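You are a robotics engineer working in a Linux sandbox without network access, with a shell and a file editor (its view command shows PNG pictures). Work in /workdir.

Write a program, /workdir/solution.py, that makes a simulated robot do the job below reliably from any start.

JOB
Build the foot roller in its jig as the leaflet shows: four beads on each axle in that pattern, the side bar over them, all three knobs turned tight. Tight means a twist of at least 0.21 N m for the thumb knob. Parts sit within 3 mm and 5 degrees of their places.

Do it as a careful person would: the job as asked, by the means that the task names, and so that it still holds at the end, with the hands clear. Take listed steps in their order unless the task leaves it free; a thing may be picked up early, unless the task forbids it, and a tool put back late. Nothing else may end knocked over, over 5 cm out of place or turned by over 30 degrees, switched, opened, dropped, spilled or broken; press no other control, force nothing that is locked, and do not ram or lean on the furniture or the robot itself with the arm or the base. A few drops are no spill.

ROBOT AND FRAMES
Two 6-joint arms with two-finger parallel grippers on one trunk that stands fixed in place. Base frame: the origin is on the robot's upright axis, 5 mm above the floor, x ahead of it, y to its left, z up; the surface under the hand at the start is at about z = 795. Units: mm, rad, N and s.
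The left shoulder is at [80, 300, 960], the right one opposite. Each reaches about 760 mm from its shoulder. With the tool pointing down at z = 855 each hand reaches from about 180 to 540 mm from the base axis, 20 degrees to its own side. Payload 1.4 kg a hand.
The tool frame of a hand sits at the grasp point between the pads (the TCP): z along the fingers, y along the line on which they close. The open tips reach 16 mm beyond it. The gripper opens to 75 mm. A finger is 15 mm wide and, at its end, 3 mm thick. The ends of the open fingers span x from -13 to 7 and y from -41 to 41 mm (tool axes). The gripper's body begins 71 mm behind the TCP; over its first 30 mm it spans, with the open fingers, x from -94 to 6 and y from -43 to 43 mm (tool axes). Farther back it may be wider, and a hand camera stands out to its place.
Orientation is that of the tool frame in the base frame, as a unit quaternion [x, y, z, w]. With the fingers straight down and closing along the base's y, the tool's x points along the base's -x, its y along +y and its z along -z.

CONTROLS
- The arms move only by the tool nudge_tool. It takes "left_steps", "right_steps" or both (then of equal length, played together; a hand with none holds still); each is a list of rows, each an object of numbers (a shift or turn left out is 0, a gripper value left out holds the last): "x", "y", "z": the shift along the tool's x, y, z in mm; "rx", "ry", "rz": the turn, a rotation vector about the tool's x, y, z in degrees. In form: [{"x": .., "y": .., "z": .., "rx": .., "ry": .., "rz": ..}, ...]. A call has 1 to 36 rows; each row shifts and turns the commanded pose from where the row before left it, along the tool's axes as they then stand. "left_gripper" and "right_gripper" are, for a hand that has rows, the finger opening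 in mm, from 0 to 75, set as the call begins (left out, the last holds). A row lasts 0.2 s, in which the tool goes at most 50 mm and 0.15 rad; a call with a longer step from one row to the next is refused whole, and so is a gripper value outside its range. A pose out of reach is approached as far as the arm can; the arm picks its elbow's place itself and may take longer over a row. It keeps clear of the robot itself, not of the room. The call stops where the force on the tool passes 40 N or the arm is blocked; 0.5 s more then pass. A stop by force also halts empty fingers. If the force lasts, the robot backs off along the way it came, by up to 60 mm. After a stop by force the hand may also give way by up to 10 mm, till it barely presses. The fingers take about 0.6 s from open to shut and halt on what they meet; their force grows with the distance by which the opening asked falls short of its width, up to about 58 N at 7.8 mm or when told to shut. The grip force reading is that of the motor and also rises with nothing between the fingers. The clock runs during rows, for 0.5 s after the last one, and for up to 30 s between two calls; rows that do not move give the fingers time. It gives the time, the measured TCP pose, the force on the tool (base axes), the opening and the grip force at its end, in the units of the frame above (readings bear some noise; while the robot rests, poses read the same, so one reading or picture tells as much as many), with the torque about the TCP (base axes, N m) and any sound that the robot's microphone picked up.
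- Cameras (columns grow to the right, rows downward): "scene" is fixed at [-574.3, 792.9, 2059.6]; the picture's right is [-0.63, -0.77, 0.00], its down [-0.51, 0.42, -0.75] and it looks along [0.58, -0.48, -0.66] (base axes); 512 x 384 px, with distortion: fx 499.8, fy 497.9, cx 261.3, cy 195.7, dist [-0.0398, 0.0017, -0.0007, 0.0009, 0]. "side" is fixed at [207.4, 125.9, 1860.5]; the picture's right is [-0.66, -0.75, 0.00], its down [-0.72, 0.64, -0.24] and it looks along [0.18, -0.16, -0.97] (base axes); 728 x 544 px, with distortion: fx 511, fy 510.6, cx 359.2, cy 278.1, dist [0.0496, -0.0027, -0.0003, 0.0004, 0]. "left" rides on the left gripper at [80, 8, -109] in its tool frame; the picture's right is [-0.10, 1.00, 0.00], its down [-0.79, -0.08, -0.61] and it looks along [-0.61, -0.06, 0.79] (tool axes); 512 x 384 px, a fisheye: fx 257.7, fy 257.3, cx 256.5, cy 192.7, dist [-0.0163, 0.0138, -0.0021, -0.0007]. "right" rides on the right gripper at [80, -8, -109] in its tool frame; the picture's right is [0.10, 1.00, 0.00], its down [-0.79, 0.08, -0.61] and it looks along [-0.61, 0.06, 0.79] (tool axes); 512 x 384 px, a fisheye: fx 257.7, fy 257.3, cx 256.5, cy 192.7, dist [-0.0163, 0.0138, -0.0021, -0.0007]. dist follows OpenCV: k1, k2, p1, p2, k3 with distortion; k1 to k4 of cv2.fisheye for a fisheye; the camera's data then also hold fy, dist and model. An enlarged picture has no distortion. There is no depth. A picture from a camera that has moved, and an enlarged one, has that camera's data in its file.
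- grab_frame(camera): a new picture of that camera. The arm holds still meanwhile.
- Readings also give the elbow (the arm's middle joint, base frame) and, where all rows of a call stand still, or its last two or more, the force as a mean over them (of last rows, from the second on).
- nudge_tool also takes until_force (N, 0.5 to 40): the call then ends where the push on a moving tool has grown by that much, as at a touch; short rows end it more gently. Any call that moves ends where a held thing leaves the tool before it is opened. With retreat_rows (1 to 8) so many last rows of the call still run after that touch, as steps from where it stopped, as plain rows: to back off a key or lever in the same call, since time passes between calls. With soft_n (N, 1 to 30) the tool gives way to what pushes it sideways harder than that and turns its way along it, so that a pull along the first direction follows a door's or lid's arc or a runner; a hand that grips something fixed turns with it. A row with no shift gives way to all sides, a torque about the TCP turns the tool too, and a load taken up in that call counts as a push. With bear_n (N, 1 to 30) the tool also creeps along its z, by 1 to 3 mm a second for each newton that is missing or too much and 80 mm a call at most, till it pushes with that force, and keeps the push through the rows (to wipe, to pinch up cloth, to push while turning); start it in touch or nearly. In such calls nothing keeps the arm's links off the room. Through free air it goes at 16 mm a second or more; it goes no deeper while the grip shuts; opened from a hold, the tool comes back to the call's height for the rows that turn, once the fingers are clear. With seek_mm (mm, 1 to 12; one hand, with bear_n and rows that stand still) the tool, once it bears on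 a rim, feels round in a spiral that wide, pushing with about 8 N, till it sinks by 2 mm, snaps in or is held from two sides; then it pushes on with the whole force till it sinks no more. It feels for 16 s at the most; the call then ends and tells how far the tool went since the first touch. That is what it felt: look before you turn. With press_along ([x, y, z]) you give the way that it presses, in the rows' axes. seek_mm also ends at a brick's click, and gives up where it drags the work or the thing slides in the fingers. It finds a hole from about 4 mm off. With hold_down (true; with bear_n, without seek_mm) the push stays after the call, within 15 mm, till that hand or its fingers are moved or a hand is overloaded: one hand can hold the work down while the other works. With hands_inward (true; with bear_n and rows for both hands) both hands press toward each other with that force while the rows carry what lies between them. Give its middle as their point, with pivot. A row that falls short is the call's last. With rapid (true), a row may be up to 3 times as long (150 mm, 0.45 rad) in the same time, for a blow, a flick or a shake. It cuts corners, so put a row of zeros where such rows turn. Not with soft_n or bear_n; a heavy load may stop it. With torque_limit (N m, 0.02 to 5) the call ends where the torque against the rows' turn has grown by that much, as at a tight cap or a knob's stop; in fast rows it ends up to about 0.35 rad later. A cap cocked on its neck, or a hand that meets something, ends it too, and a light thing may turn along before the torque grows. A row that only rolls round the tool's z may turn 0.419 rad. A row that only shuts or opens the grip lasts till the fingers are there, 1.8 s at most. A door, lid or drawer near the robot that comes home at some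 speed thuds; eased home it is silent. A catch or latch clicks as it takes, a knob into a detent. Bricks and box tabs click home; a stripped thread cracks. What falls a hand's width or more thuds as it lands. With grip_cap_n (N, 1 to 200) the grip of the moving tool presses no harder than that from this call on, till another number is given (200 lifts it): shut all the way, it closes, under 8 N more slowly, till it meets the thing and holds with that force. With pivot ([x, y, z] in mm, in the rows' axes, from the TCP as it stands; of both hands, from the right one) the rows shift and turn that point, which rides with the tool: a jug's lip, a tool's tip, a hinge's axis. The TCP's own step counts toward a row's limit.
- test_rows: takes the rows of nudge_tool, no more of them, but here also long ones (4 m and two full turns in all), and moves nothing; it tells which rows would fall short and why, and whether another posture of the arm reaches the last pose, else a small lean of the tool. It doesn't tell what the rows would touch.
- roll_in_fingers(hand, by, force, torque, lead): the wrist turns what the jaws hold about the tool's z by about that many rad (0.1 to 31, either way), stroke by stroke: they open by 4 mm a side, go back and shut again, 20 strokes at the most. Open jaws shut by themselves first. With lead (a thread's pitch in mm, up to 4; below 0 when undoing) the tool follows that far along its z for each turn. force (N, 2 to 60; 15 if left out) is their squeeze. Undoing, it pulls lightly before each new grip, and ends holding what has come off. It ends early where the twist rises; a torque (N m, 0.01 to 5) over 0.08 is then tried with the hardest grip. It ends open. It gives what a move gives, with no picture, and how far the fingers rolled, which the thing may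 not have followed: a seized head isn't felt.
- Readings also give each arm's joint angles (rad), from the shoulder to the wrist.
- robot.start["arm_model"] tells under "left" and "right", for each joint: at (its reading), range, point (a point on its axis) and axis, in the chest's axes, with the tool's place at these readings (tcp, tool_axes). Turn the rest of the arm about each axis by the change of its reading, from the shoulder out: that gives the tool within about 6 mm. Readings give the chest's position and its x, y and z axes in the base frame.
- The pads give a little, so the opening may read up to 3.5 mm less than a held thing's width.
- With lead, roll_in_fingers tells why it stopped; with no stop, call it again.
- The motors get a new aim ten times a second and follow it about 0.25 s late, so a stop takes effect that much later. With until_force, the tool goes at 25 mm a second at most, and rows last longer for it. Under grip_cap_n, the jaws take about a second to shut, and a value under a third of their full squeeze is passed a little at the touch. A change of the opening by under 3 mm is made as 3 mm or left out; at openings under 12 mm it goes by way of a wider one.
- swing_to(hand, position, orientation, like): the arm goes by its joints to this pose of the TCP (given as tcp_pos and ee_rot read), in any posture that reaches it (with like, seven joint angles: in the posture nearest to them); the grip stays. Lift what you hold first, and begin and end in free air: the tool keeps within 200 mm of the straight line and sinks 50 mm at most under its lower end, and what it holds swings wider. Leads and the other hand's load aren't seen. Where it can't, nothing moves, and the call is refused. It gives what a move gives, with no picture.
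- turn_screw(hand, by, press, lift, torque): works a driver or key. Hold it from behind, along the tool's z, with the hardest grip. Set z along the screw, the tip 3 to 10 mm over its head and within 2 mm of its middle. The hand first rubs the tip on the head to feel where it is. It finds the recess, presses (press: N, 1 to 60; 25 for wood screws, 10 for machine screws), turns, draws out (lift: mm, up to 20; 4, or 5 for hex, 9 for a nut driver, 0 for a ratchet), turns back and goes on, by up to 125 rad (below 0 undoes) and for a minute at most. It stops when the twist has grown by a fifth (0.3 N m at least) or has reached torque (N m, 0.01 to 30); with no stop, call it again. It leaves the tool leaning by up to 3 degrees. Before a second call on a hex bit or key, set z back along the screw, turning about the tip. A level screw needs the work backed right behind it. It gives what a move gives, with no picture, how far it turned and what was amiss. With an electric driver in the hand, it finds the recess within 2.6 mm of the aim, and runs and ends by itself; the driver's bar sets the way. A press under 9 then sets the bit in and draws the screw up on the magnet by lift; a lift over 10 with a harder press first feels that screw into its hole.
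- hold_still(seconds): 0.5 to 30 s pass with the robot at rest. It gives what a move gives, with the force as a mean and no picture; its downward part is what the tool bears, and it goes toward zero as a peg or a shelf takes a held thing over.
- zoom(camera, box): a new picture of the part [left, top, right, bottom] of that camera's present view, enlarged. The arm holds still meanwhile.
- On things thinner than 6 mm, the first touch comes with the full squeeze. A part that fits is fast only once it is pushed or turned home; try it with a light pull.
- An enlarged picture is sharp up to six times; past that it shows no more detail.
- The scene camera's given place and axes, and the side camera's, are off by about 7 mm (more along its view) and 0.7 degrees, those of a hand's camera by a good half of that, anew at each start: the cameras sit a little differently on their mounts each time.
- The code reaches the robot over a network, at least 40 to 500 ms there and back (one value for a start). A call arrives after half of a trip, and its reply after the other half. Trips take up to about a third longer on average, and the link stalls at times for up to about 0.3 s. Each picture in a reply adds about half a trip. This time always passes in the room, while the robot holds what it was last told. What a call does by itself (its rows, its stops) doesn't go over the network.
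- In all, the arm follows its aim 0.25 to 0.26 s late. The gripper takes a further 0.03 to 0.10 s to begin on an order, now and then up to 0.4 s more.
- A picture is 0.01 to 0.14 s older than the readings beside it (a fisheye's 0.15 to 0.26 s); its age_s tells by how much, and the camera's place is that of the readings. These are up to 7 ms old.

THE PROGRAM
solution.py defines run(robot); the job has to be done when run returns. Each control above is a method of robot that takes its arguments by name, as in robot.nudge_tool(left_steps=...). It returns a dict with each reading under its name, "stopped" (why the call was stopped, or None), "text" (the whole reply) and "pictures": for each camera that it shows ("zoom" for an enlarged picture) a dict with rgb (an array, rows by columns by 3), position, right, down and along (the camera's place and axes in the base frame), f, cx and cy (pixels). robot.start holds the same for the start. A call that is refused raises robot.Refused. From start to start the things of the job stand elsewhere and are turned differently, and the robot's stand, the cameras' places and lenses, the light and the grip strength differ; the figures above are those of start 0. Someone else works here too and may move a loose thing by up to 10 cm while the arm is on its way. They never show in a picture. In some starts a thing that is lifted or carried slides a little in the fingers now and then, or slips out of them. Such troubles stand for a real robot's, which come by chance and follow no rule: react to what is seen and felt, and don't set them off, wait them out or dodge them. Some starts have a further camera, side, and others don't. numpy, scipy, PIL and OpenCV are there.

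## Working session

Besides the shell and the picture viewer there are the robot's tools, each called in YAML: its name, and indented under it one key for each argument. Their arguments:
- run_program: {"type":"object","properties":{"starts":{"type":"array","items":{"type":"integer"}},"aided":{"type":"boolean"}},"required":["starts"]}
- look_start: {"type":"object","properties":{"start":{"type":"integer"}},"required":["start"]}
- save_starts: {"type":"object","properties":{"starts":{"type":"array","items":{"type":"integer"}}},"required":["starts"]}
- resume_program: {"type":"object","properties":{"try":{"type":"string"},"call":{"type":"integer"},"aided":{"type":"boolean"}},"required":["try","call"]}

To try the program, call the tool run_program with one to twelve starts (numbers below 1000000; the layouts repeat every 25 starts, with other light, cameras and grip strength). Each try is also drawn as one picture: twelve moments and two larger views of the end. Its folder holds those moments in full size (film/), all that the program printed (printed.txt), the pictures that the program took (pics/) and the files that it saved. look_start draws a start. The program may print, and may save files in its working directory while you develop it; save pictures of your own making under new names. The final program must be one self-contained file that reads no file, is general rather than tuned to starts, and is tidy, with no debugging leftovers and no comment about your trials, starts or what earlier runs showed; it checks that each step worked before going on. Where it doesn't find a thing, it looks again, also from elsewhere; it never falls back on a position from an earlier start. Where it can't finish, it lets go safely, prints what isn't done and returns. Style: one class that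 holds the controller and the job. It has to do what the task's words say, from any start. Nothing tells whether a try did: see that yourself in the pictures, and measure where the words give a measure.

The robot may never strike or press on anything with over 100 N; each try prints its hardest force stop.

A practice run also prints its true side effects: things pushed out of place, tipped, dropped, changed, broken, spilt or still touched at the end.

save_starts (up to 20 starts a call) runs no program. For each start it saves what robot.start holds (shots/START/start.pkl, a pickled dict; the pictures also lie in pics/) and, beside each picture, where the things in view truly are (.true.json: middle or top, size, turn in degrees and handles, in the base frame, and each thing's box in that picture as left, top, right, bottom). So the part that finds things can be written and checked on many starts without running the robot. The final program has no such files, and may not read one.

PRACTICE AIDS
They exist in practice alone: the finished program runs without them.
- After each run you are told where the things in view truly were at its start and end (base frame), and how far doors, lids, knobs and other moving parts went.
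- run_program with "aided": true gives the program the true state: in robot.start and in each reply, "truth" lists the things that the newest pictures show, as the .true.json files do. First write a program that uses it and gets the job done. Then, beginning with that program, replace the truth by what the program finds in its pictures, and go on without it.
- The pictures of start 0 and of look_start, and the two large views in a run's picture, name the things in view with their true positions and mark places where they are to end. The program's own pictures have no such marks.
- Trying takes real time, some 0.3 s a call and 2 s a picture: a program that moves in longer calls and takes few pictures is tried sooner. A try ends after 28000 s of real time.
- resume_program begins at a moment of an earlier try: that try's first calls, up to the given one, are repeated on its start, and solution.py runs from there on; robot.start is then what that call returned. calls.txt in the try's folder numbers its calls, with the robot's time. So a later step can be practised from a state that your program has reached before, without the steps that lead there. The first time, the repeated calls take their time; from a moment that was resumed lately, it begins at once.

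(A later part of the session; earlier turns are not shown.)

run_program:
  starts: [26,27,28,29,30,31,32,33,34,37,47,48]
  aided: true

```text
start 26: the program ran to its end; ended at 3070 s after 1671 calls; force stops 0; side effects: none; picture: runs/029_start26/film.png
truly, at the start (base frame, mm): grooved roller bead middle [411.0, -191.0, 816.0], turned -89.0 degrees; knobbly roller bead middle [474.0, 114.0, 816.0], turned -156.0 degrees; knobbly roller bead middle [317.0, -299.0, 816.0], turned -48.0 degrees; grooved roller bead middle [554.0, 191.0, 812.0], turned -168.0 degrees; smooth roller bead middle [487.0, 268.0, 816.0], turned -48.0 degrees; grooved roller bead middle [402.0, -338.0, 813.0], turned -41.0 degrees; grooved roller bead middle [410.0, 284.0, 813.0], turned -68.0 degrees; smooth roller bead middle [499.0, -277.0, 816.0], turned 157.0 degrees; grooved roller bead middle [344.0, -204.0, 816.0], turned 35.0 degrees; knobbly roller bead middle [491.0, -189.0, 816.0], turned -89.0 degrees; knobbly roller bead middle [397.0, 118.0, 816.0], turned -176.0 degrees; grooved roller bead middle [339.0, 218.0, 816.0], turned 65.0 degrees; roller side bar middle [370.0, -27.0, 819.0], turned -89.0 degrees; thumb knob middle [256.0, 48.0, 807.0], turned 75.0 degrees; thumb knob middle [278.0, -118.0, 815.0], turned -151.0 degrees; thumb knob middle [304.0, 132.0, 815.0], turned -37.0 degrees
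truly, at the end (base frame, mm): grooved roller bead middle [471.0, -84.0, 832.0], turned -68.0 degrees; knobbly roller bead middle [469.0, 36.0, 858.0], turned -126.0 degrees; knobbly roller bead middle [470.0, -84.0, 884.0], turned -9.0 degrees; grooved roller bead middle [470.0, -25.0, 884.0], turned 127.0 degrees; smooth roller bead middle [470.0, -24.0, 832.0], turned -62.0 degrees; grooved roller bead middle [470.0, -85.0, 910.0], turned 88.0 degrees; grooved roller bead middle [468.0, 36.0, 910.0], turned 0.0 degrees; smooth roller bead middle [469.0, -24.0, 910.0], turned -157.0 degrees; grooved roller bead middle [470.0, -25.0, 858.0], turned 78.0 degrees; knobbly roller bead middle [468.0, 36.0, 884.0], turned -44.0 degrees; knobbly roller bead middle [471.0, -84.0, 858.0], turned -180.0 degrees; grooved roller bead middle [469.0, 36.0, 832.0], turned 40.0 degrees; roller side bar middle [470.0, -24.0, 933.0], turned -89.0 degrees; thumb knob middle [468.0, 36.0, 958.0], turned -175.0 degrees; thumb knob middle [470.0, -24.0, 958.0], turned 131.0 degrees; thumb knob middle [471.0, -84.0, 958.0], turned -132.0 degrees
Looking again, as the grooved bead doesn't go on its axle.
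Looking again, as test drop.
Looking again, as the thumb knob isn't where it was seen.
Looking again, as the thumb knob isn't where it was seen.
Looking again, as test drop.
Looking again, as the thumb knob isn't where it was seen.
The foot roller is built and its three knobs are tight.

start 27: the program ran to its end; ended at 2910 s after 1469 calls; force stops 0; side effects: none; picture: runs/029_start27/film.png
truly, at the start (base frame, mm): grooved roller bead middle [392.0, -250.0, 818.0], turned 37.0 degrees; knobbly roller bead middle [350.0, 71.0, 818.0], turned -25.0 degrees; knobbly roller bead middle [298.0, -381.0, 816.0], turned -155.0 degrees; grooved roller bead middle [270.0, 32.0, 818.0], turned -131.0 degrees; smooth roller bead middle [284.0, 214.0, 809.0], turned -11.0 degrees; grooved roller bead middle [428.0, -369.0, 818.0], turned 153.0 degrees; grooved roller bead middle [390.0, 244.0, 809.0], turned 1.0 degrees; smooth roller bead middle [531.0, -350.0, 818.0], turned 81.0 degrees; grooved roller bead middle [285.0, -246.0, 816.0], turned 148.0 degrees; knobbly roller bead middle [436.0, 79.0, 818.0], turned -17.0 degrees; knobbly roller bead middle [307.0, -131.0, 818.0], turned 136.0 degrees; grooved roller bead middle [472.0, 194.0, 818.0], turned 98.0 degrees; roller side bar middle [374.0, -101.0, 821.0], turned -84.0 degrees; thumb knob middle [308.0, -34.0, 816.0], turned 82.0 degrees; thumb knob middle [542.0, 92.0, 807.0], turned -87.0 degrees; thumb knob middle [330.0, -305.0, 816.0], turned -134.0 degrees
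truly, at the end (base frame, mm): grooved roller bead middle [476.0, -150.0, 834.0], turned 55.0 degrees; knobbly roller bead middle [464.0, -31.0, 860.0], turned -38.0 degrees; knobbly roller bead middle [464.0, -31.0, 886.0], turned -16.0 degrees; grooved roller bead middle [470.0, -90.0, 886.0], turned -135.0 degrees; smooth roller bead middle [470.0, -90.0, 912.0], turned 9.0 degrees; grooved roller bead middle [471.0, -90.0, 860.0], turned -174.0 degrees; grooved roller bead middle [476.0, -149.0, 912.0], turned -14.0 degrees; smooth roller bead middle [470.0, -90.0, 834.0], turned 106.0 degrees; grooved roller bead middle [464.0, -30.0, 912.0], turned -126.0 degrees; knobbly roller bead middle [476.0, -149.0, 860.0], turned -34.0 degrees; knobbly roller bead middle [476.0, -149.0, 886.0], turned 141.0 degrees; grooved roller bead middle [464.0, -30.0, 834.0], turned 69.0 degrees; roller side bar middle [470.0, -90.0, 934.0], turned -84.0 degrees; thumb knob middle [477.0, -150.0, 960.0], turned 12.0 degrees; thumb knob middle [465.0, -30.0, 960.0], turned 3.0 degrees; thumb knob middle [471.0, -90.0, 960.0], turned -157.0 degrees
Looking again, as the knobbly bead left the fingers.
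Looking again, as the fingers missed the knobbly bead.
Looking again, as the fingers missed the knobbly bead.
Looking again, as test drop.
Looking again, as test drop.
Looking again, as the thumb knob isn't where it was seen.
The foot roller is built and its three knobs are tight.

start 28: the program ran to its end; ended at 590 s after 253 calls; force stops 0; side effects: none; picture: runs/029_start28/film.png
truly, at the start (base frame, mm): grooved roller bead middle [532.0, -321.0, 816.0], turned 86.0 degrees; knobbly roller bead middle [569.0, -98.0, 812.0], turned -7.0 degrees; knobbly roller bead middle [297.0, -328.0, 816.0], turned 43.0 degrees; grooved roller bead middle [337.0, 130.0, 816.0], turned 175.0 degrees; smooth roller bead middle [408.0, 271.0, 807.0], turned -112.0 degrees; grooved roller bead middle [451.0, -348.0, 816.0], turned 57.0 degrees; grooved roller bead middle [271.0, 180.0, 813.0], turned 111.0 degrees; smooth roller bead middle [363.0, -421.0, 807.0], turned 40.0 degrees; grooved roller bead middle [337.0, -223.0, 816.0], turned -90.0 degrees; knobbly roller bead middle [560.0, -223.0, 814.0], turned 150.0 degrees; knobbly roller bead middle [272.0, 36.0, 814.0], turned 60.0 degrees; grooved roller bead middle [320.0, 250.0, 814.0], turned -180.0 degrees; roller side bar middle [378.0, -58.0, 819.0], turned -90.0 degrees; thumb knob middle [546.0, 49.0, 815.0], turned -102.0 degrees; thumb knob middle [265.0, 104.0, 806.0], turned 9.0 degrees; thumb knob middle [405.0, -191.0, 815.0], turned 178.0 degrees
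truly, at the end (base frame, mm): grooved roller bead middle [531.0, -321.0, 816.0], turned 86.0 degrees; knobbly roller bead middle [569.0, -98.0, 812.0], turned -7.0 degrees; knobbly roller bead middle [296.0, -328.0, 816.0], turned 43.0 degrees; grooved roller bead middle [475.0, 2.0, 832.0], turned 165.0 degrees; smooth roller bead middle [408.0, 271.0, 807.0], turned -112.0 degrees; grooved roller bead middle [476.0, -57.0, 858.0], turned 128.0 degrees; grooved roller bead middle [270.0, 180.0, 813.0], turned 111.0 degrees; smooth roller bead middle [476.0, -58.0, 832.0], turned 68.0 degrees; grooved roller bead middle [476.0, -118.0, 832.0], turned -87.0 degrees; knobbly roller bead middle [476.0, -117.0, 858.0], turned 179.0 degrees; knobbly roller bead middle [272.0, 36.0, 814.0], turned 59.0 degrees; grooved roller bead middle [320.0, 250.0, 814.0], turned -180.0 degrees; roller side bar middle [378.0, -58.0, 819.0], turned -90.0 degrees; thumb knob middle [546.0, 49.0, 815.0], turned -102.0 degrees; thumb knob middle [265.0, 104.0, 806.0], turned 9.0 degrees; thumb knob middle [405.0, -191.0, 815.0], turned 178.0 degrees
Not done, as it found no way there; nothing moved. Still missing: knobbly bead, grooved bead, knobbly bead, knobbly bead, smooth bead, grooved bead, grooved bead, side bar, thumb knob, thumb knob, thumb knob

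start 29: the program ran to its end; ended at 2439 s after 1242 calls; force stops 0; side effects: none; picture: runs/029_start29/film.png
truly, at the start (base frame, mm): grooved roller bead middle [558.0, -298.0, 823.0], turned 175.0 degrees; knobbly roller bead middle [573.0, 121.0, 826.0], turned -65.0 degrees; knobbly roller bead middle [339.0, -346.0, 824.0], turned -29.0 degrees; grooved roller bead middle [401.0, 127.0, 826.0], turned -11.0 degrees; smooth roller bead middle [388.0, 246.0, 826.0], turned -112.0 degrees; grooved roller bead middle [414.0, -285.0, 826.0], turned -97.0 degrees; grooved roller bead middle [480.0, 328.0, 817.0], turned -2.0 degrees; smooth roller bead middle [473.0, -327.0, 826.0], turned 39.0 degrees; grooved roller bead middle [315.0, 130.0, 823.0], turned 12.0 degrees; knobbly roller bead middle [554.0, -193.0, 826.0], turned -13.0 degrees; knobbly roller bead middle [493.0, 88.0, 826.0], turned 156.0 degrees; grooved roller bead middle [565.0, 207.0, 826.0], turned 62.0 degrees; roller side bar middle [413.0, -49.0, 829.0], turned 85.0 degrees; thumb knob middle [326.0, 55.0, 825.0], turned 50.0 degrees; thumb knob middle [333.0, -34.0, 825.0], turned -97.0 degrees; thumb knob middle [301.0, -196.0, 825.0], turned 79.0 degrees
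truly, at the end (base frame, mm): grooved roller bead middle [502.0, -54.0, 894.0], turned -124.0 degrees; knobbly roller bead middle [509.0, 6.0, 868.0], turned -93.0 degrees; knobbly roller bead middle [496.0, -113.0, 894.0], turned 119.0 degrees; grooved roller bead middle [502.0, -54.0, 868.0], turned -13.0 degrees; smooth roller bead middle [502.0, -54.0, 842.0], turned -123.0 degrees; grooved roller bead middle [496.0, -114.0, 842.0], turned -54.0 degrees; grooved roller bead middle [509.0, 6.0, 920.0], turned -47.0 degrees; smooth roller bead middle [502.0, -54.0, 920.0], turned 82.0 degrees; grooved roller bead middle [495.0, -114.0, 920.0], turned -100.0 degrees; knobbly roller bead middle [496.0, -113.0, 868.0], turned 30.0 degrees; knobbly roller bead middle [509.0, 6.0, 894.0], turned 178.0 degrees; grooved roller bead middle [509.0, 6.0, 842.0], turned 31.0 degrees; roller side bar middle [502.0, -54.0, 943.0], turned 84.0 degrees; thumb knob middle [509.0, 6.0, 968.0], turned -87.0 degrees; thumb knob middle [502.0, -54.0, 968.0], turned -172.0 degrees; thumb knob middle [495.0, -113.0, 968.0], turned 3.0 degrees
Looking again, as test drop.
Looking again, as test drop.
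Looking again, as test drop.
Looking again, as the thumb knob doesn't go on its axle.
The foot roller is built and its three knobs are tight.

start 30: the program ran to its end; ended at 3546 s after 1753 calls; force stops 0; side effects: none; picture: runs/029_start30/film.png
truly, at the start (base frame, mm): grooved roller bead middle [492.0, -212.0, 825.0], turned -90.0 degrees; knobbly roller bead middle [637.0, 105.0, 822.0], turned -80.0 degrees; knobbly roller bead middle [358.0, -333.0, 825.0], turned 84.0 degrees; grooved roller bead middle [413.0, 118.0, 825.0], turned -90.0 degrees; smooth roller bead middle [569.0, 220.0, 825.0], turned 172.0 degrees; grooved roller bead middle [486.0, -393.0, 816.0], turned 105.0 degrees; grooved roller bead middle [538.0, 301.0, 816.0], turned 153.0 degrees; smooth roller bead middle [572.0, -288.0, 825.0], turned -90.0 degrees; grooved roller bead middle [350.0, -227.0, 823.0], turned -73.0 degrees; knobbly roller bead middle [367.0, -115.0, 825.0], turned 108.0 degrees; knobbly roller bead middle [537.0, 119.0, 825.0], turned -150.0 degrees; grooved roller bead middle [355.0, 258.0, 822.0], turned 85.0 degrees; roller side bar middle [455.0, -47.0, 828.0], turned -90.0 degrees; thumb knob middle [347.0, -7.0, 815.0], turned -2.0 degrees; thumb knob middle [347.0, 106.0, 816.0], turned 67.0 degrees; thumb knob middle [495.0, -270.0, 824.0], turned -89.0 degrees
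truly, at the end (base frame, mm): grooved roller bead middle [552.0, -48.0, 867.0], turned -140.0 degrees; knobbly roller bead middle [553.0, 13.0, 893.0], turned -124.0 degrees; knobbly roller bead middle [552.0, -107.0, 893.0], turned 104.0 degrees; grooved roller bead middle [552.0, -108.0, 841.0], turned -87.0 degrees; smooth roller bead middle [552.0, -48.0, 919.0], turned 158.0 degrees; grooved roller bead middle [552.0, -48.0, 893.0], turned 168.0 degrees; grooved roller bead middle [552.0, 13.0, 841.0], turned 111.0 degrees; smooth roller bead middle [552.0, -47.0, 841.0], turned -76.0 degrees; grooved roller bead middle [551.0, -107.0, 919.0], turned -4.0 degrees; knobbly roller bead middle [552.0, -107.0, 867.0], turned 118.0 degrees; knobbly roller bead middle [552.0, 13.0, 867.0], turned -174.0 degrees; grooved roller bead middle [552.0, 12.0, 919.0], turned 67.0 degrees; roller side bar middle [402.0, 161.0, 820.0], turned -30.0 degrees; thumb knob middle [347.0, -7.0, 815.0], turned -2.0 degrees; thumb knob middle [347.0, 106.0, 816.0], turned 67.0 degrees; thumb knob middle [495.0, -270.0, 824.0], turned -89.0 degrees
truly, parts that move: add key slides from 0 (shut) to 2 (open) mm: -0 at the start, -0 to -0 on the way, -0 at the end
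Looking again, as test drop.
Looking again, as the side bar doesn't come to lie as it is needed.
Looking again, as the side bar doesn't come to lie as it is needed.
Looking again, as the side bar doesn't come to lie as it is needed.
Looking again, as the side bar doesn't come to lie as it is needed.
Looking again, as the side bar doesn't come to lie as it is needed.
Looking again, as the side bar doesn't come to lie as it is needed.
Not done, as the side bar could not be put in its place. Still missing: side bar, thumb knob, thumb knob, thumb knob

start 31: the program ran to its end; ended at 2768 s after 1246 calls; force stops 0; side effects: none; picture: runs/029_start31/film.png
truly, at the start (base frame, mm): grooved roller bead middle [356.0, -307.0, 817.0], turned 160.0 degrees; knobbly roller bead middle [558.0, -151.0, 813.0], turned 142.0 degrees; knobbly roller bead middle [397.0, -383.0, 817.0], turned -3.0 degrees; grooved roller bead middle [562.0, 138.0, 814.0], turned -14.0 degrees; smooth roller bead middle [271.0, 202.0, 813.0], turned 82.0 degrees; grooved roller bead middle [355.0, -484.0, 808.0], turned -80.0 degrees; grooved roller bead middle [251.0, 127.0, 808.0], turned -92.0 degrees; smooth roller bead middle [264.0, -412.0, 813.0], turned 176.0 degrees; grooved roller bead middle [554.0, -288.0, 812.0], turned -86.0 degrees; knobbly roller bead middle [603.0, -373.0, 808.0], turned 135.0 degrees; knobbly roller bead middle [543.0, -17.0, 817.0], turned -28.0 degrees; grooved roller bead middle [455.0, 250.0, 808.0], turned 86.0 degrees; roller side bar middle [371.0, -107.0, 820.0], turned -92.0 degrees; thumb knob middle [313.0, 1.0, 815.0], turned -135.0 degrees; thumb knob middle [422.0, 75.0, 815.0], turned -114.0 degrees; thumb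 knob middle [368.0, 27.0, 815.0], turned -18.0 degrees
truly, at the end (base frame, mm): grooved roller bead middle [466.0, -170.0, 833.0], turned -156.0 degrees; knobbly roller bead middle [466.0, -170.0, 885.0], turned 142.0 degrees; knobbly roller bead middle [467.0, -170.0, 859.0], turned 48.0 degrees; grooved roller bead middle [472.0, -50.0, 833.0], turned -61.0 degrees; smooth roller bead middle [469.0, -110.0, 911.0], turned 6.0 degrees; grooved roller bead middle [472.0, -50.0, 911.0], turned 4.0 degrees; grooved roller bead middle [466.0, -170.0, 911.0], turned 177.0 degrees; smooth roller bead middle [469.0, -110.0, 833.0], turned -62.0 degrees; grooved roller bead middle [469.0, -111.0, 859.0], turned -78.0 degrees; knobbly roller bead middle [471.0, -50.0, 859.0], turned -152.0 degrees; knobbly roller bead middle [472.0, -50.0, 885.0], turned -28.0 degrees; grooved roller bead middle [469.0, -110.0, 885.0], turned 21.0 degrees; roller side bar middle [469.0, -110.0, 933.0], turned -92.0 degrees; thumb knob middle [471.0, -50.0, 959.0], turned 80.0 degrees; thumb knob middle [469.0, -110.0, 959.0], turned 173.0 degrees; thumb knob middle [467.0, -170.0, 959.0], turned -92.0 degrees
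Looking again, as the grooved bead isn't where it was seen.
Looking again, as test drop.
Looking again, as test drop.
Looking again, as the side bar left the fingers.
Looking again, as test drop.
The foot roller is built and its three knobs are tight.

start 32: the program ran to its end; ended at 3365 s after 1506 calls; force stops 0; side effects: none; picture: runs/029_start32/film.png
truly, at the start (base frame, mm): grooved roller bead middle [337.0, -196.0, 813.0], turned -93.0 degrees; knobbly roller bead middle [619.0, 30.0, 809.0], turned -90.0 degrees; knobbly roller bead middle [506.0, -403.0, 813.0], turned -126.0 degrees; grooved roller bead middle [343.0, 22.0, 813.0], turned 26.0 degrees; smooth roller bead middle [494.0, 138.0, 813.0], turned -22.0 degrees; grooved roller bead middle [295.0, -403.0, 809.0], turned 109.0 degrees; grooved roller bead middle [563.0, 146.0, 813.0], turned 106.0 degrees; smooth roller bead middle [358.0, -468.0, 804.0], turned -96.0 degrees; grooved roller bead middle [519.0, -310.0, 813.0], turned -12.0 degrees; knobbly roller bead middle [589.0, -409.0, 810.0], turned 131.0 degrees; knobbly roller bead middle [525.0, 23.0, 813.0], turned -101.0 degrees; grooved roller bead middle [434.0, 267.0, 804.0], turned 143.0 degrees; roller side bar middle [426.0, -113.0, 816.0], turned -94.0 degrees; thumb knob middle [354.0, -290.0, 811.0], turned -68.0 degrees; thumb knob middle [460.0, 23.0, 811.0], turned -84.0 degrees; thumb knob middle [411.0, 42.0, 811.0], turned -96.0 degrees
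truly, at the end (base frame, mm): grooved roller bead middle [524.0, -119.0, 855.0], turned -102.0 degrees; knobbly roller bead middle [521.0, -179.0, 881.0], turned -69.0 degrees; knobbly roller bead middle [520.0, -179.0, 855.0], turned -77.0 degrees; grooved roller bead middle [523.0, -120.0, 881.0], turned 32.0 degrees; smooth roller bead middle [523.0, -119.0, 907.0], turned -30.0 degrees; grooved roller bead middle [520.0, -179.0, 907.0], turned -93.0 degrees; grooved roller bead middle [527.0, -59.0, 829.0], turned 69.0 degrees; smooth roller bead middle [524.0, -119.0, 829.0], turned -61.0 degrees; grooved roller bead middle [520.0, -179.0, 829.0], turned 10.0 degrees; knobbly roller bead middle [527.0, -60.0, 881.0], turned -18.0 degrees; knobbly roller bead middle [527.0, -59.0, 855.0], turned 66.0 degrees; grooved roller bead middle [527.0, -59.0, 907.0], turned 92.0 degrees; roller side bar middle [524.0, -119.0, 929.0], turned -93.0 degrees; thumb knob middle [524.0, -119.0, 955.0], turned -96.0 degrees; thumb knob middle [527.0, -59.0, 955.0], turned -145.0 degrees; thumb knob middle [520.0, -179.0, 955.0], turned 173.0 degrees
Looking again, as the knobbly bead left the fingers.
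Looking again, as the knobbly bead left the fingers.
Looking again, as the fingers missed the knobbly bead.
Looking again, as the fingers missed the knobbly bead.
Looking again, as the fingers missed the knobbly bead.
Looking again, as test drop.
Looking again, as test drop.
The foot roller is built and its three knobs are tight.

start 33: the program ran to its end; ended at 2404 s after 1199 calls; force stops 0; side effects: fr roller00 on the floor; picture: runs/029_start33/film.png
truly, at the start (base frame, mm): grooved roller bead middle [235.0, -99.0, 827.0], turned 42.0 degrees; knobbly roller bead middle [495.0, 165.0, 829.0], turned 92.0 degrees; knobbly roller bead middle [225.0, -243.0, 825.0], turned 49.0 degrees; grooved roller bead middle [258.0, 167.0, 829.0], turned -172.0 degrees; smooth roller bead middle [417.0, 241.0, 829.0], turned -48.0 degrees; grooved roller bead middle [328.0, -328.0, 825.0], turned 148.0 degrees; grooved roller bead middle [271.0, 293.0, 827.0], turned -79.0 degrees; smooth roller bead middle [424.0, -326.0, 825.0], turned 42.0 degrees; grooved roller bead middle [305.0, -183.0, 829.0], turned 100.0 degrees; knobbly roller bead middle [525.0, -242.0, 825.0], turned -86.0 degrees; knobbly roller bead middle [375.0, 151.0, 829.0], turned -90.0 degrees; grooved roller bead middle [349.0, 248.0, 829.0], turned 1.0 degrees; roller side bar middle [338.0, -14.0, 832.0], turned -90.0 degrees; thumb knob middle [501.0, 78.0, 828.0], turned 67.0 degrees; thumb knob middle [409.0, -142.0, 828.0], turned -170.0 degrees; thumb knob middle [224.0, -174.0, 822.0], turned -91.0 degrees
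truly, at the end (base frame, mm): grooved roller bead middle [289.0, -337.0, 28.0], turned -16.0 degrees; knobbly roller bead middle [436.0, -73.0, 897.0], turned 40.0 degrees; knobbly roller bead middle [435.0, 47.0, 897.0], turned 150.0 degrees; grooved roller bead middle [436.0, -13.0, 871.0], turned -175.0 degrees; smooth roller bead middle [436.0, -13.0, 845.0], turned -117.0 degrees; grooved roller bead middle [436.0, -14.0, 897.0], turned -68.0 degrees; grooved roller bead middle [436.0, -73.0, 923.0], turned 154.0 degrees; smooth roller bead middle [436.0, -13.0, 923.0], turned -176.0 degrees; grooved roller bead middle [437.0, -73.0, 845.0], turned 92.0 degrees; knobbly roller bead middle [436.0, -73.0, 871.0], turned -41.0 degrees; knobbly roller bead middle [435.0, 47.0, 871.0], turned -102.0 degrees; grooved roller bead middle [435.0, 47.0, 845.0], turned -27.0 degrees; roller side bar middle [316.0, -200.0, 824.0], turned -120.0 degrees; thumb knob middle [501.0, 78.0, 828.0], turned 67.0 degrees; thumb knob middle [399.0, -201.0, 828.0], turned 122.0 degrees; thumb knob middle [224.0, -174.0, 822.0], turned -91.0 degrees
Looking again, as test drop.
Looking again, as the grooved bead isn't where it was seen.
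Looking again, as the grooved bead isn't where it was seen.
Looking again, as the grooved bead isn't where it was seen.
Looking again, as the grooved bead doesn't come to lie as it is needed.
Looking again, as the grooved bead isn't where it was seen.
Not done, as the grooved bead could not be put in its place. Still missing: grooved bead, side bar, thumb knob, thumb knob, thumb knob

start 34: the program ran to its end; ended at 3536 s after 1663 calls; force stops 0; side effects: none; picture: runs/029_start34/film.png
truly, at the start (base frame, mm): grooved roller bead middle [421.0, -221.0, 827.0], turned -95.0 degrees; knobbly roller bead middle [564.0, 103.0, 827.0], turned 47.0 degrees; knobbly roller bead middle [334.0, -288.0, 827.0], turned -95.0 degrees; grooved roller bead middle [317.0, -143.0, 827.0], turned -112.0 degrees; smooth roller bead middle [552.0, 210.0, 827.0], turned 175.0 degrees; grooved roller bead middle [303.0, -361.0, 822.0], turned 45.0 degrees; grooved roller bead middle [418.0, 194.0, 827.0], turned -96.0 degrees; smooth roller bead middle [494.0, -303.0, 827.0], turned -95.0 degrees; grooved roller bead middle [295.0, -221.0, 827.0], turned -102.0 degrees; knobbly roller bead middle [588.0, -11.0, 823.0], turned 156.0 degrees; knobbly roller bead middle [450.0, 108.0, 827.0], turned -95.0 degrees; grooved roller bead middle [304.0, 179.0, 822.0], turned 153.0 degrees; roller side bar middle [397.0, -53.0, 830.0], turned -95.0 degrees; thumb knob middle [363.0, 128.0, 825.0], turned 31.0 degrees; thumb knob middle [292.0, 71.0, 818.0], turned 111.0 degrees; thumb knob middle [328.0, -37.0, 825.0], turned 48.0 degrees
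truly, at the end (base frame, mm): grooved roller bead middle [490.0, -121.0, 843.0], turned -50.0 degrees; knobbly roller bead middle [501.0, -2.0, 869.0], turned 23.0 degrees; knobbly roller bead middle [490.0, -121.0, 895.0], turned -59.0 degrees; grooved roller bead middle [496.0, -61.0, 869.0], turned -81.0 degrees; smooth roller bead middle [495.0, -62.0, 921.0], turned 126.0 degrees; grooved roller bead middle [490.0, -122.0, 921.0], turned 180.0 degrees; grooved roller bead middle [501.0, -2.0, 843.0], turned -123.0 degrees; smooth roller bead middle [496.0, -61.0, 843.0], turned -27.0 degrees; grooved roller bead middle [496.0, -61.0, 895.0], turned -96.0 degrees; knobbly roller bead middle [501.0, -2.0, 895.0], turned 141.0 degrees; knobbly roller bead middle [490.0, -121.0, 869.0], turned -103.0 degrees; grooved roller bead middle [500.0, -2.0, 921.0], turned 66.0 degrees; roller side bar middle [495.0, -62.0, 943.0], turned -95.0 degrees; thumb knob middle [490.0, -121.0, 968.0], turned -67.0 degrees; thumb knob middle [171.0, 72.0, 57.0], turned -34.0 degrees; thumb knob middle [495.0, -62.0, 968.0], turned -138.0 degrees
Looking again, as the grooved bead isn't where it was seen.
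Looking again, as test drop.
Looking again, as test drop.
Looking again, as test drop.
Looking again, as the thumb knob isn't where it was seen.
Looking again, as no thumb knob is seen where a hand can take it.
Looking again, as the thumb knob isn't where it was seen.
Looking again, as the thumb knob isn't where it was seen.
Looking again, as the thumb knob isn't where it was seen.
Not done, as the thumb knob could not be put in its place. Still missing: thumb knob

start 37: the program ran to its end; ended at 2449 s after 1215 calls; force stops 0; side effects: none; picture: runs/029_start37/film.png
truly, at the start (base frame, mm): grooved roller bead middle [444.0, -184.0, 817.0], turned -62.0 degrees; knobbly roller bead middle [636.0, 151.0, 817.0], turned -114.0 degrees; knobbly roller bead middle [475.0, -375.0, 808.0], turned 4.0 degrees; grooved roller bead middle [619.0, 248.0, 817.0], turned 168.0 degrees; smooth roller bead middle [523.0, 417.0, 808.0], turned -18.0 degrees; grooved roller bead middle [469.0, -281.0, 817.0], turned -6.0 degrees; grooved roller bead middle [531.0, 342.0, 808.0], turned -140.0 degrees; smooth roller bead middle [331.0, -213.0, 813.0], turned -137.0 degrees; grooved roller bead middle [381.0, -106.0, 817.0], turned -75.0 degrees; knobbly roller bead middle [630.0, -148.0, 815.0], turned 22.0 degrees; knobbly roller bead middle [505.0, 174.0, 817.0], turned -93.0 degrees; grooved roller bead middle [460.0, 325.0, 814.0], turned 104.0 degrees; roller side bar middle [457.0, 12.0, 820.0], turned -93.0 degrees; thumb knob middle [363.0, 43.0, 816.0], turned 32.0 degrees; thumb knob middle [398.0, 155.0, 816.0], turned 52.0 degrees; thumb knob middle [548.0, -171.0, 816.0], turned 64.0 degrees
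truly, at the end (base frame, mm): grooved roller bead middle [555.0, 7.0, 885.0], turned -75.0 degrees; knobbly roller bead middle [551.0, -54.0, 885.0], turned -118.0 degrees; knobbly roller bead middle [552.0, -54.0, 859.0], turned 61.0 degrees; grooved roller bead middle [559.0, 66.0, 833.0], turned 130.0 degrees; smooth roller bead middle [555.0, 7.0, 833.0], turned -48.0 degrees; grooved roller bead middle [552.0, -54.0, 833.0], turned 36.0 degrees; grooved roller bead middle [559.0, 66.0, 911.0], turned 57.0 degrees; smooth roller bead middle [555.0, 6.0, 911.0], turned -26.0 degrees; grooved roller bead middle [556.0, 7.0, 859.0], turned -26.0 degrees; knobbly roller bead middle [559.0, 66.0, 885.0], turned 24.0 degrees; knobbly roller bead middle [559.0, 67.0, 859.0], turned -119.0 degrees; grooved roller bead middle [552.0, -54.0, 911.0], turned -51.0 degrees; roller side bar middle [555.0, 6.0, 934.0], turned -93.0 degrees; thumb knob middle [551.0, -54.0, 959.0], turned -31.0 degrees; thumb knob middle [559.0, 66.0, 959.0], turned -152.0 degrees; thumb knob middle [555.0, 6.0, 959.0], turned 35.0 degrees
truly, parts that move: add key slides from 0 (shut) to 2 (open) mm: -0 at the start, -0 to -0 on the way, -0 at the end; start key slides from 0 (shut) to 2 (open) mm: -0 at the start, -0 to -0 on the way, -0 at the end
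Looking again, as test drop.
Looking again, as test drop.
The foot roller is built and its three knobs are tight.

start 47: the program ran to its end; ended at 2180 s after 1047 calls; force stops 0; side effects: none; picture: runs/029_start47/film.png
truly, at the start (base frame, mm): grooved roller bead middle [557.0, -83.0, 819.0], turned 29.0 degrees; knobbly roller bead middle [512.0, 264.0, 822.0], turned -132.0 degrees; knobbly roller bead middle [307.0, -170.0, 822.0], turned -77.0 degrees; grooved roller bead middle [405.0, 245.0, 822.0], turned 90.0 degrees; smooth roller bead middle [373.0, 415.0, 813.0], turned 132.0 degrees; grooved roller bead middle [329.0, -315.0, 813.0], turned 104.0 degrees; grooved roller bead middle [289.0, 313.0, 822.0], turned -113.0 degrees; smooth roller bead middle [403.0, -217.0, 822.0], turned -162.0 degrees; grooved roller bead middle [264.0, 128.0, 822.0], turned -68.0 degrees; knobbly roller bead middle [302.0, -105.0, 822.0], turned 109.0 degrees; knobbly roller bead middle [500.0, 362.0, 822.0], turned -139.0 degrees; grooved roller bead middle [382.0, 302.0, 822.0], turned -86.0 degrees; roller side bar middle [377.0, 59.0, 825.0], turned -93.0 degrees; thumb knob middle [252.0, 234.0, 821.0], turned -20.0 degrees; thumb knob middle [398.0, -76.0, 821.0], turned 38.0 degrees; thumb knob middle [292.0, 63.0, 821.0], turned -56.0 degrees
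truly, at the end (base frame, mm): grooved roller bead middle [465.0, 7.0, 838.0], turned 63.0 degrees; knobbly roller bead middle [456.0, 127.0, 864.0], turned -168.0 degrees; knobbly roller bead middle [456.0, 127.0, 890.0], turned -54.0 degrees; grooved roller bead middle [461.0, 66.0, 864.0], turned 35.0 degrees; smooth roller bead middle [461.0, 67.0, 838.0], turned 111.0 degrees; grooved roller bead middle [456.0, 127.0, 916.0], turned -160.0 degrees; grooved roller bead middle [466.0, 7.0, 916.0], turned 150.0 degrees; smooth roller bead middle [460.0, 67.0, 916.0], turned -120.0 degrees; grooved roller bead middle [460.0, 67.0, 890.0], turned -47.0 degrees; knobbly roller bead middle [466.0, 7.0, 864.0], turned 93.0 degrees; knobbly roller bead middle [466.0, 7.0, 890.0], turned 177.0 degrees; grooved roller bead middle [456.0, 127.0, 838.0], turned -101.0 degrees; roller side bar middle [461.0, 67.0, 939.0], turned -85.0 degrees; thumb knob middle [456.0, 127.0, 964.0], turned -94.0 degrees; thumb knob middle [460.0, 67.0, 964.0], turned 4.0 degrees; thumb knob middle [465.0, 7.0, 964.0], turned -142.0 degrees
Looking again, as test drop.
Looking again, as test drop.
Looking again, as test drop.
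The foot roller is built and its three knobs are tight.

start 48: the program ran to its end; ended at 3474 s after 1880 calls; force stops 0; side effects: none; picture: runs/029_start48/film.png
truly, at the start (base frame, mm): grooved roller bead middle [530.0, -203.0, 823.0], turned -86.0 degrees; knobbly roller bead middle [647.0, 232.0, 820.0], turned 104.0 degrees; knobbly roller bead middle [454.0, -342.0, 823.0], turned 55.0 degrees; grooved roller bead middle [387.0, 120.0, 823.0], turned 115.0 degrees; smooth roller bead middle [540.0, 219.0, 823.0], turned -107.0 degrees; grooved roller bead middle [516.0, -280.0, 823.0], turned 96.0 degrees; grooved roller bead middle [366.0, 232.0, 823.0], turned -87.0 degrees; smooth roller bead middle [628.0, -303.0, 823.0], turned -25.0 degrees; grooved roller bead middle [390.0, -240.0, 822.0], turned -62.0 degrees; knobbly roller bead middle [679.0, -180.0, 819.0], turned 89.0 degrees; knobbly roller bead middle [650.0, 138.0, 821.0], turned 7.0 degrees; grooved roller bead middle [487.0, 298.0, 814.0], turned -76.0 degrees; roller side bar middle [442.0, -131.0, 818.0], turned -2.0 degrees; thumb knob middle [404.0, 20.0, 822.0], turned -86.0 degrees; thumb knob middle [386.0, -27.0, 822.0], turned 80.0 degrees; thumb knob middle [475.0, 150.0, 822.0], turned 12.0 degrees
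truly, at the end (base frame, mm): grooved roller bead middle [579.0, -34.0, 891.0], turned -114.0 degrees; knobbly roller bead middle [574.0, 26.0, 865.0], turned 47.0 degrees; knobbly roller bead middle [582.0, -95.0, 865.0], turned 104.0 degrees; grooved roller bead middle [582.0, -94.0, 839.0], turned 103.0 degrees; smooth roller bead middle [578.0, -35.0, 917.0], turned -110.0 degrees; grooved roller bead middle [578.0, -34.0, 865.0], turned 99.0 degrees; grooved roller bead middle [573.0, 26.0, 839.0], turned -123.0 degrees; smooth roller bead middle [578.0, -35.0, 839.0], turned -46.0 degrees; grooved roller bead middle [582.0, -95.0, 917.0], turned -90.0 degrees; knobbly roller bead middle [582.0, -95.0, 891.0], turned 120.0 degrees; knobbly roller bead middle [574.0, 25.0, 891.0], turned -55.0 degrees; grooved roller bead middle [574.0, 26.0, 917.0], turned -121.0 degrees; roller side bar middle [440.0, -281.0, 818.0], turned 0.0 degrees; thumb knob middle [404.0, 20.0, 822.0], turned -86.0 degrees; thumb knob middle [386.0, -27.0, 822.0], turned 80.0 degrees; thumb knob middle [475.0, 150.0, 822.0], turned 12.0 degrees
Looking again, as test drop.
Looking again, as the side bar doesn't come to lie as it is needed.
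Looking again, as the side bar doesn't come to lie as it is needed.
Looking again, as the side bar doesn't come to lie as it is needed.
Looking again, as the side bar doesn't come to lie as it is needed.
Looking again, as the side bar doesn't come to lie as it is needed.
Looking again, as the side bar doesn't come to lie as it is needed.
Not done, as the side bar could not be put in its place. Still missing: side bar, thumb knob, thumb knob, thumb knob
```

```bash
cd /workdir && ls dev src runs | head -120 && wc -l src/*.py && cat dev/mk.sh
```

```text
dev:
F0.pkl
F1.pkl
F12.pkl
F15.pkl
F18.pkl
F19.pkl
F20.pkl
F22.pkl
F23.pkl
F3.pkl
F5.pkl
F8.pkl
armfit.py
ba1.py
ba_006_start0.pkl
ba_006_start1.pkl
ba_006_start25.pkl
base.py
boxfit.py
cache
cal0.pkl
cal1.pkl
cam.py
d0.pkl
d1.pkl
d12.pkl
d15.pkl
d18.pkl
d19.pkl
d20.pkl
d22.pkl
d23.pkl
d3.pkl
d5.pkl
d8.pkl
e.py
ed.py
f0.pkl
f1.pkl
f12.pkl
f15.pkl
f18.pkl
f19.pkl
f20.pkl
f22.pkl
f23.pkl
f3.pkl
f5.pkl
f8.pkl
lib.py
lying.pkl
mk.sh
mont.py
o1.txt
o2.txt
ortho.py
prep.py
reach.py
resume.txt
sc_023_start1.pkl
sc_023_start1.png
sc_023_start23.pkl
sc_023_start23.png
sc_027_start10.pkl
sc_027_start10.png
sc_027_start11.pkl
sc_027_start11.png
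sc_027_start13.pkl
sc_027_start13.png
sc_027_start14.pkl
sc_027_start14.png
sc_027_start16.pkl
sc_027_start16.png
sc_027_start17.pkl
sc_027_start17.png
sc_027_start21.pkl
sc_027_start21.png
sc_027_start24.pkl
sc_027_start24.png
sift1.py
src_023
src_028
src_ctx3
stats.py
sv.py
sw1.pkl
sw2.pkl
sw6.pkl
t1.py
t10.py
t11.py
t12.py
t13.py
t14.py
t15.py
t16.py
t17.py
t18.py
t19.py
t2.py
t20.py
t21.py
t22.py
t23.py
t24.py
t25.py
t26.py
t27.py
t28.py
t29.py
t3.py
t30.py
t31.py
t32.py
t33.py
t34.py
t35.py
t36.py
t37.py
  394 src/a_geom.py
  133 src/b_shapes.py
  152 src/c_sight.py
  212 src/d_find.py
  235 src/e_plan.py
  541 src/f_job.py
 1667 total
#!/bin/bash
cd /workdir; if [ -z "$1" ]; then cat src/*.py > solution.py; else cat src/*.py dev/x_dev.py dev/x_$1.py > solution.py; fi; python3 -c "import solution"
```

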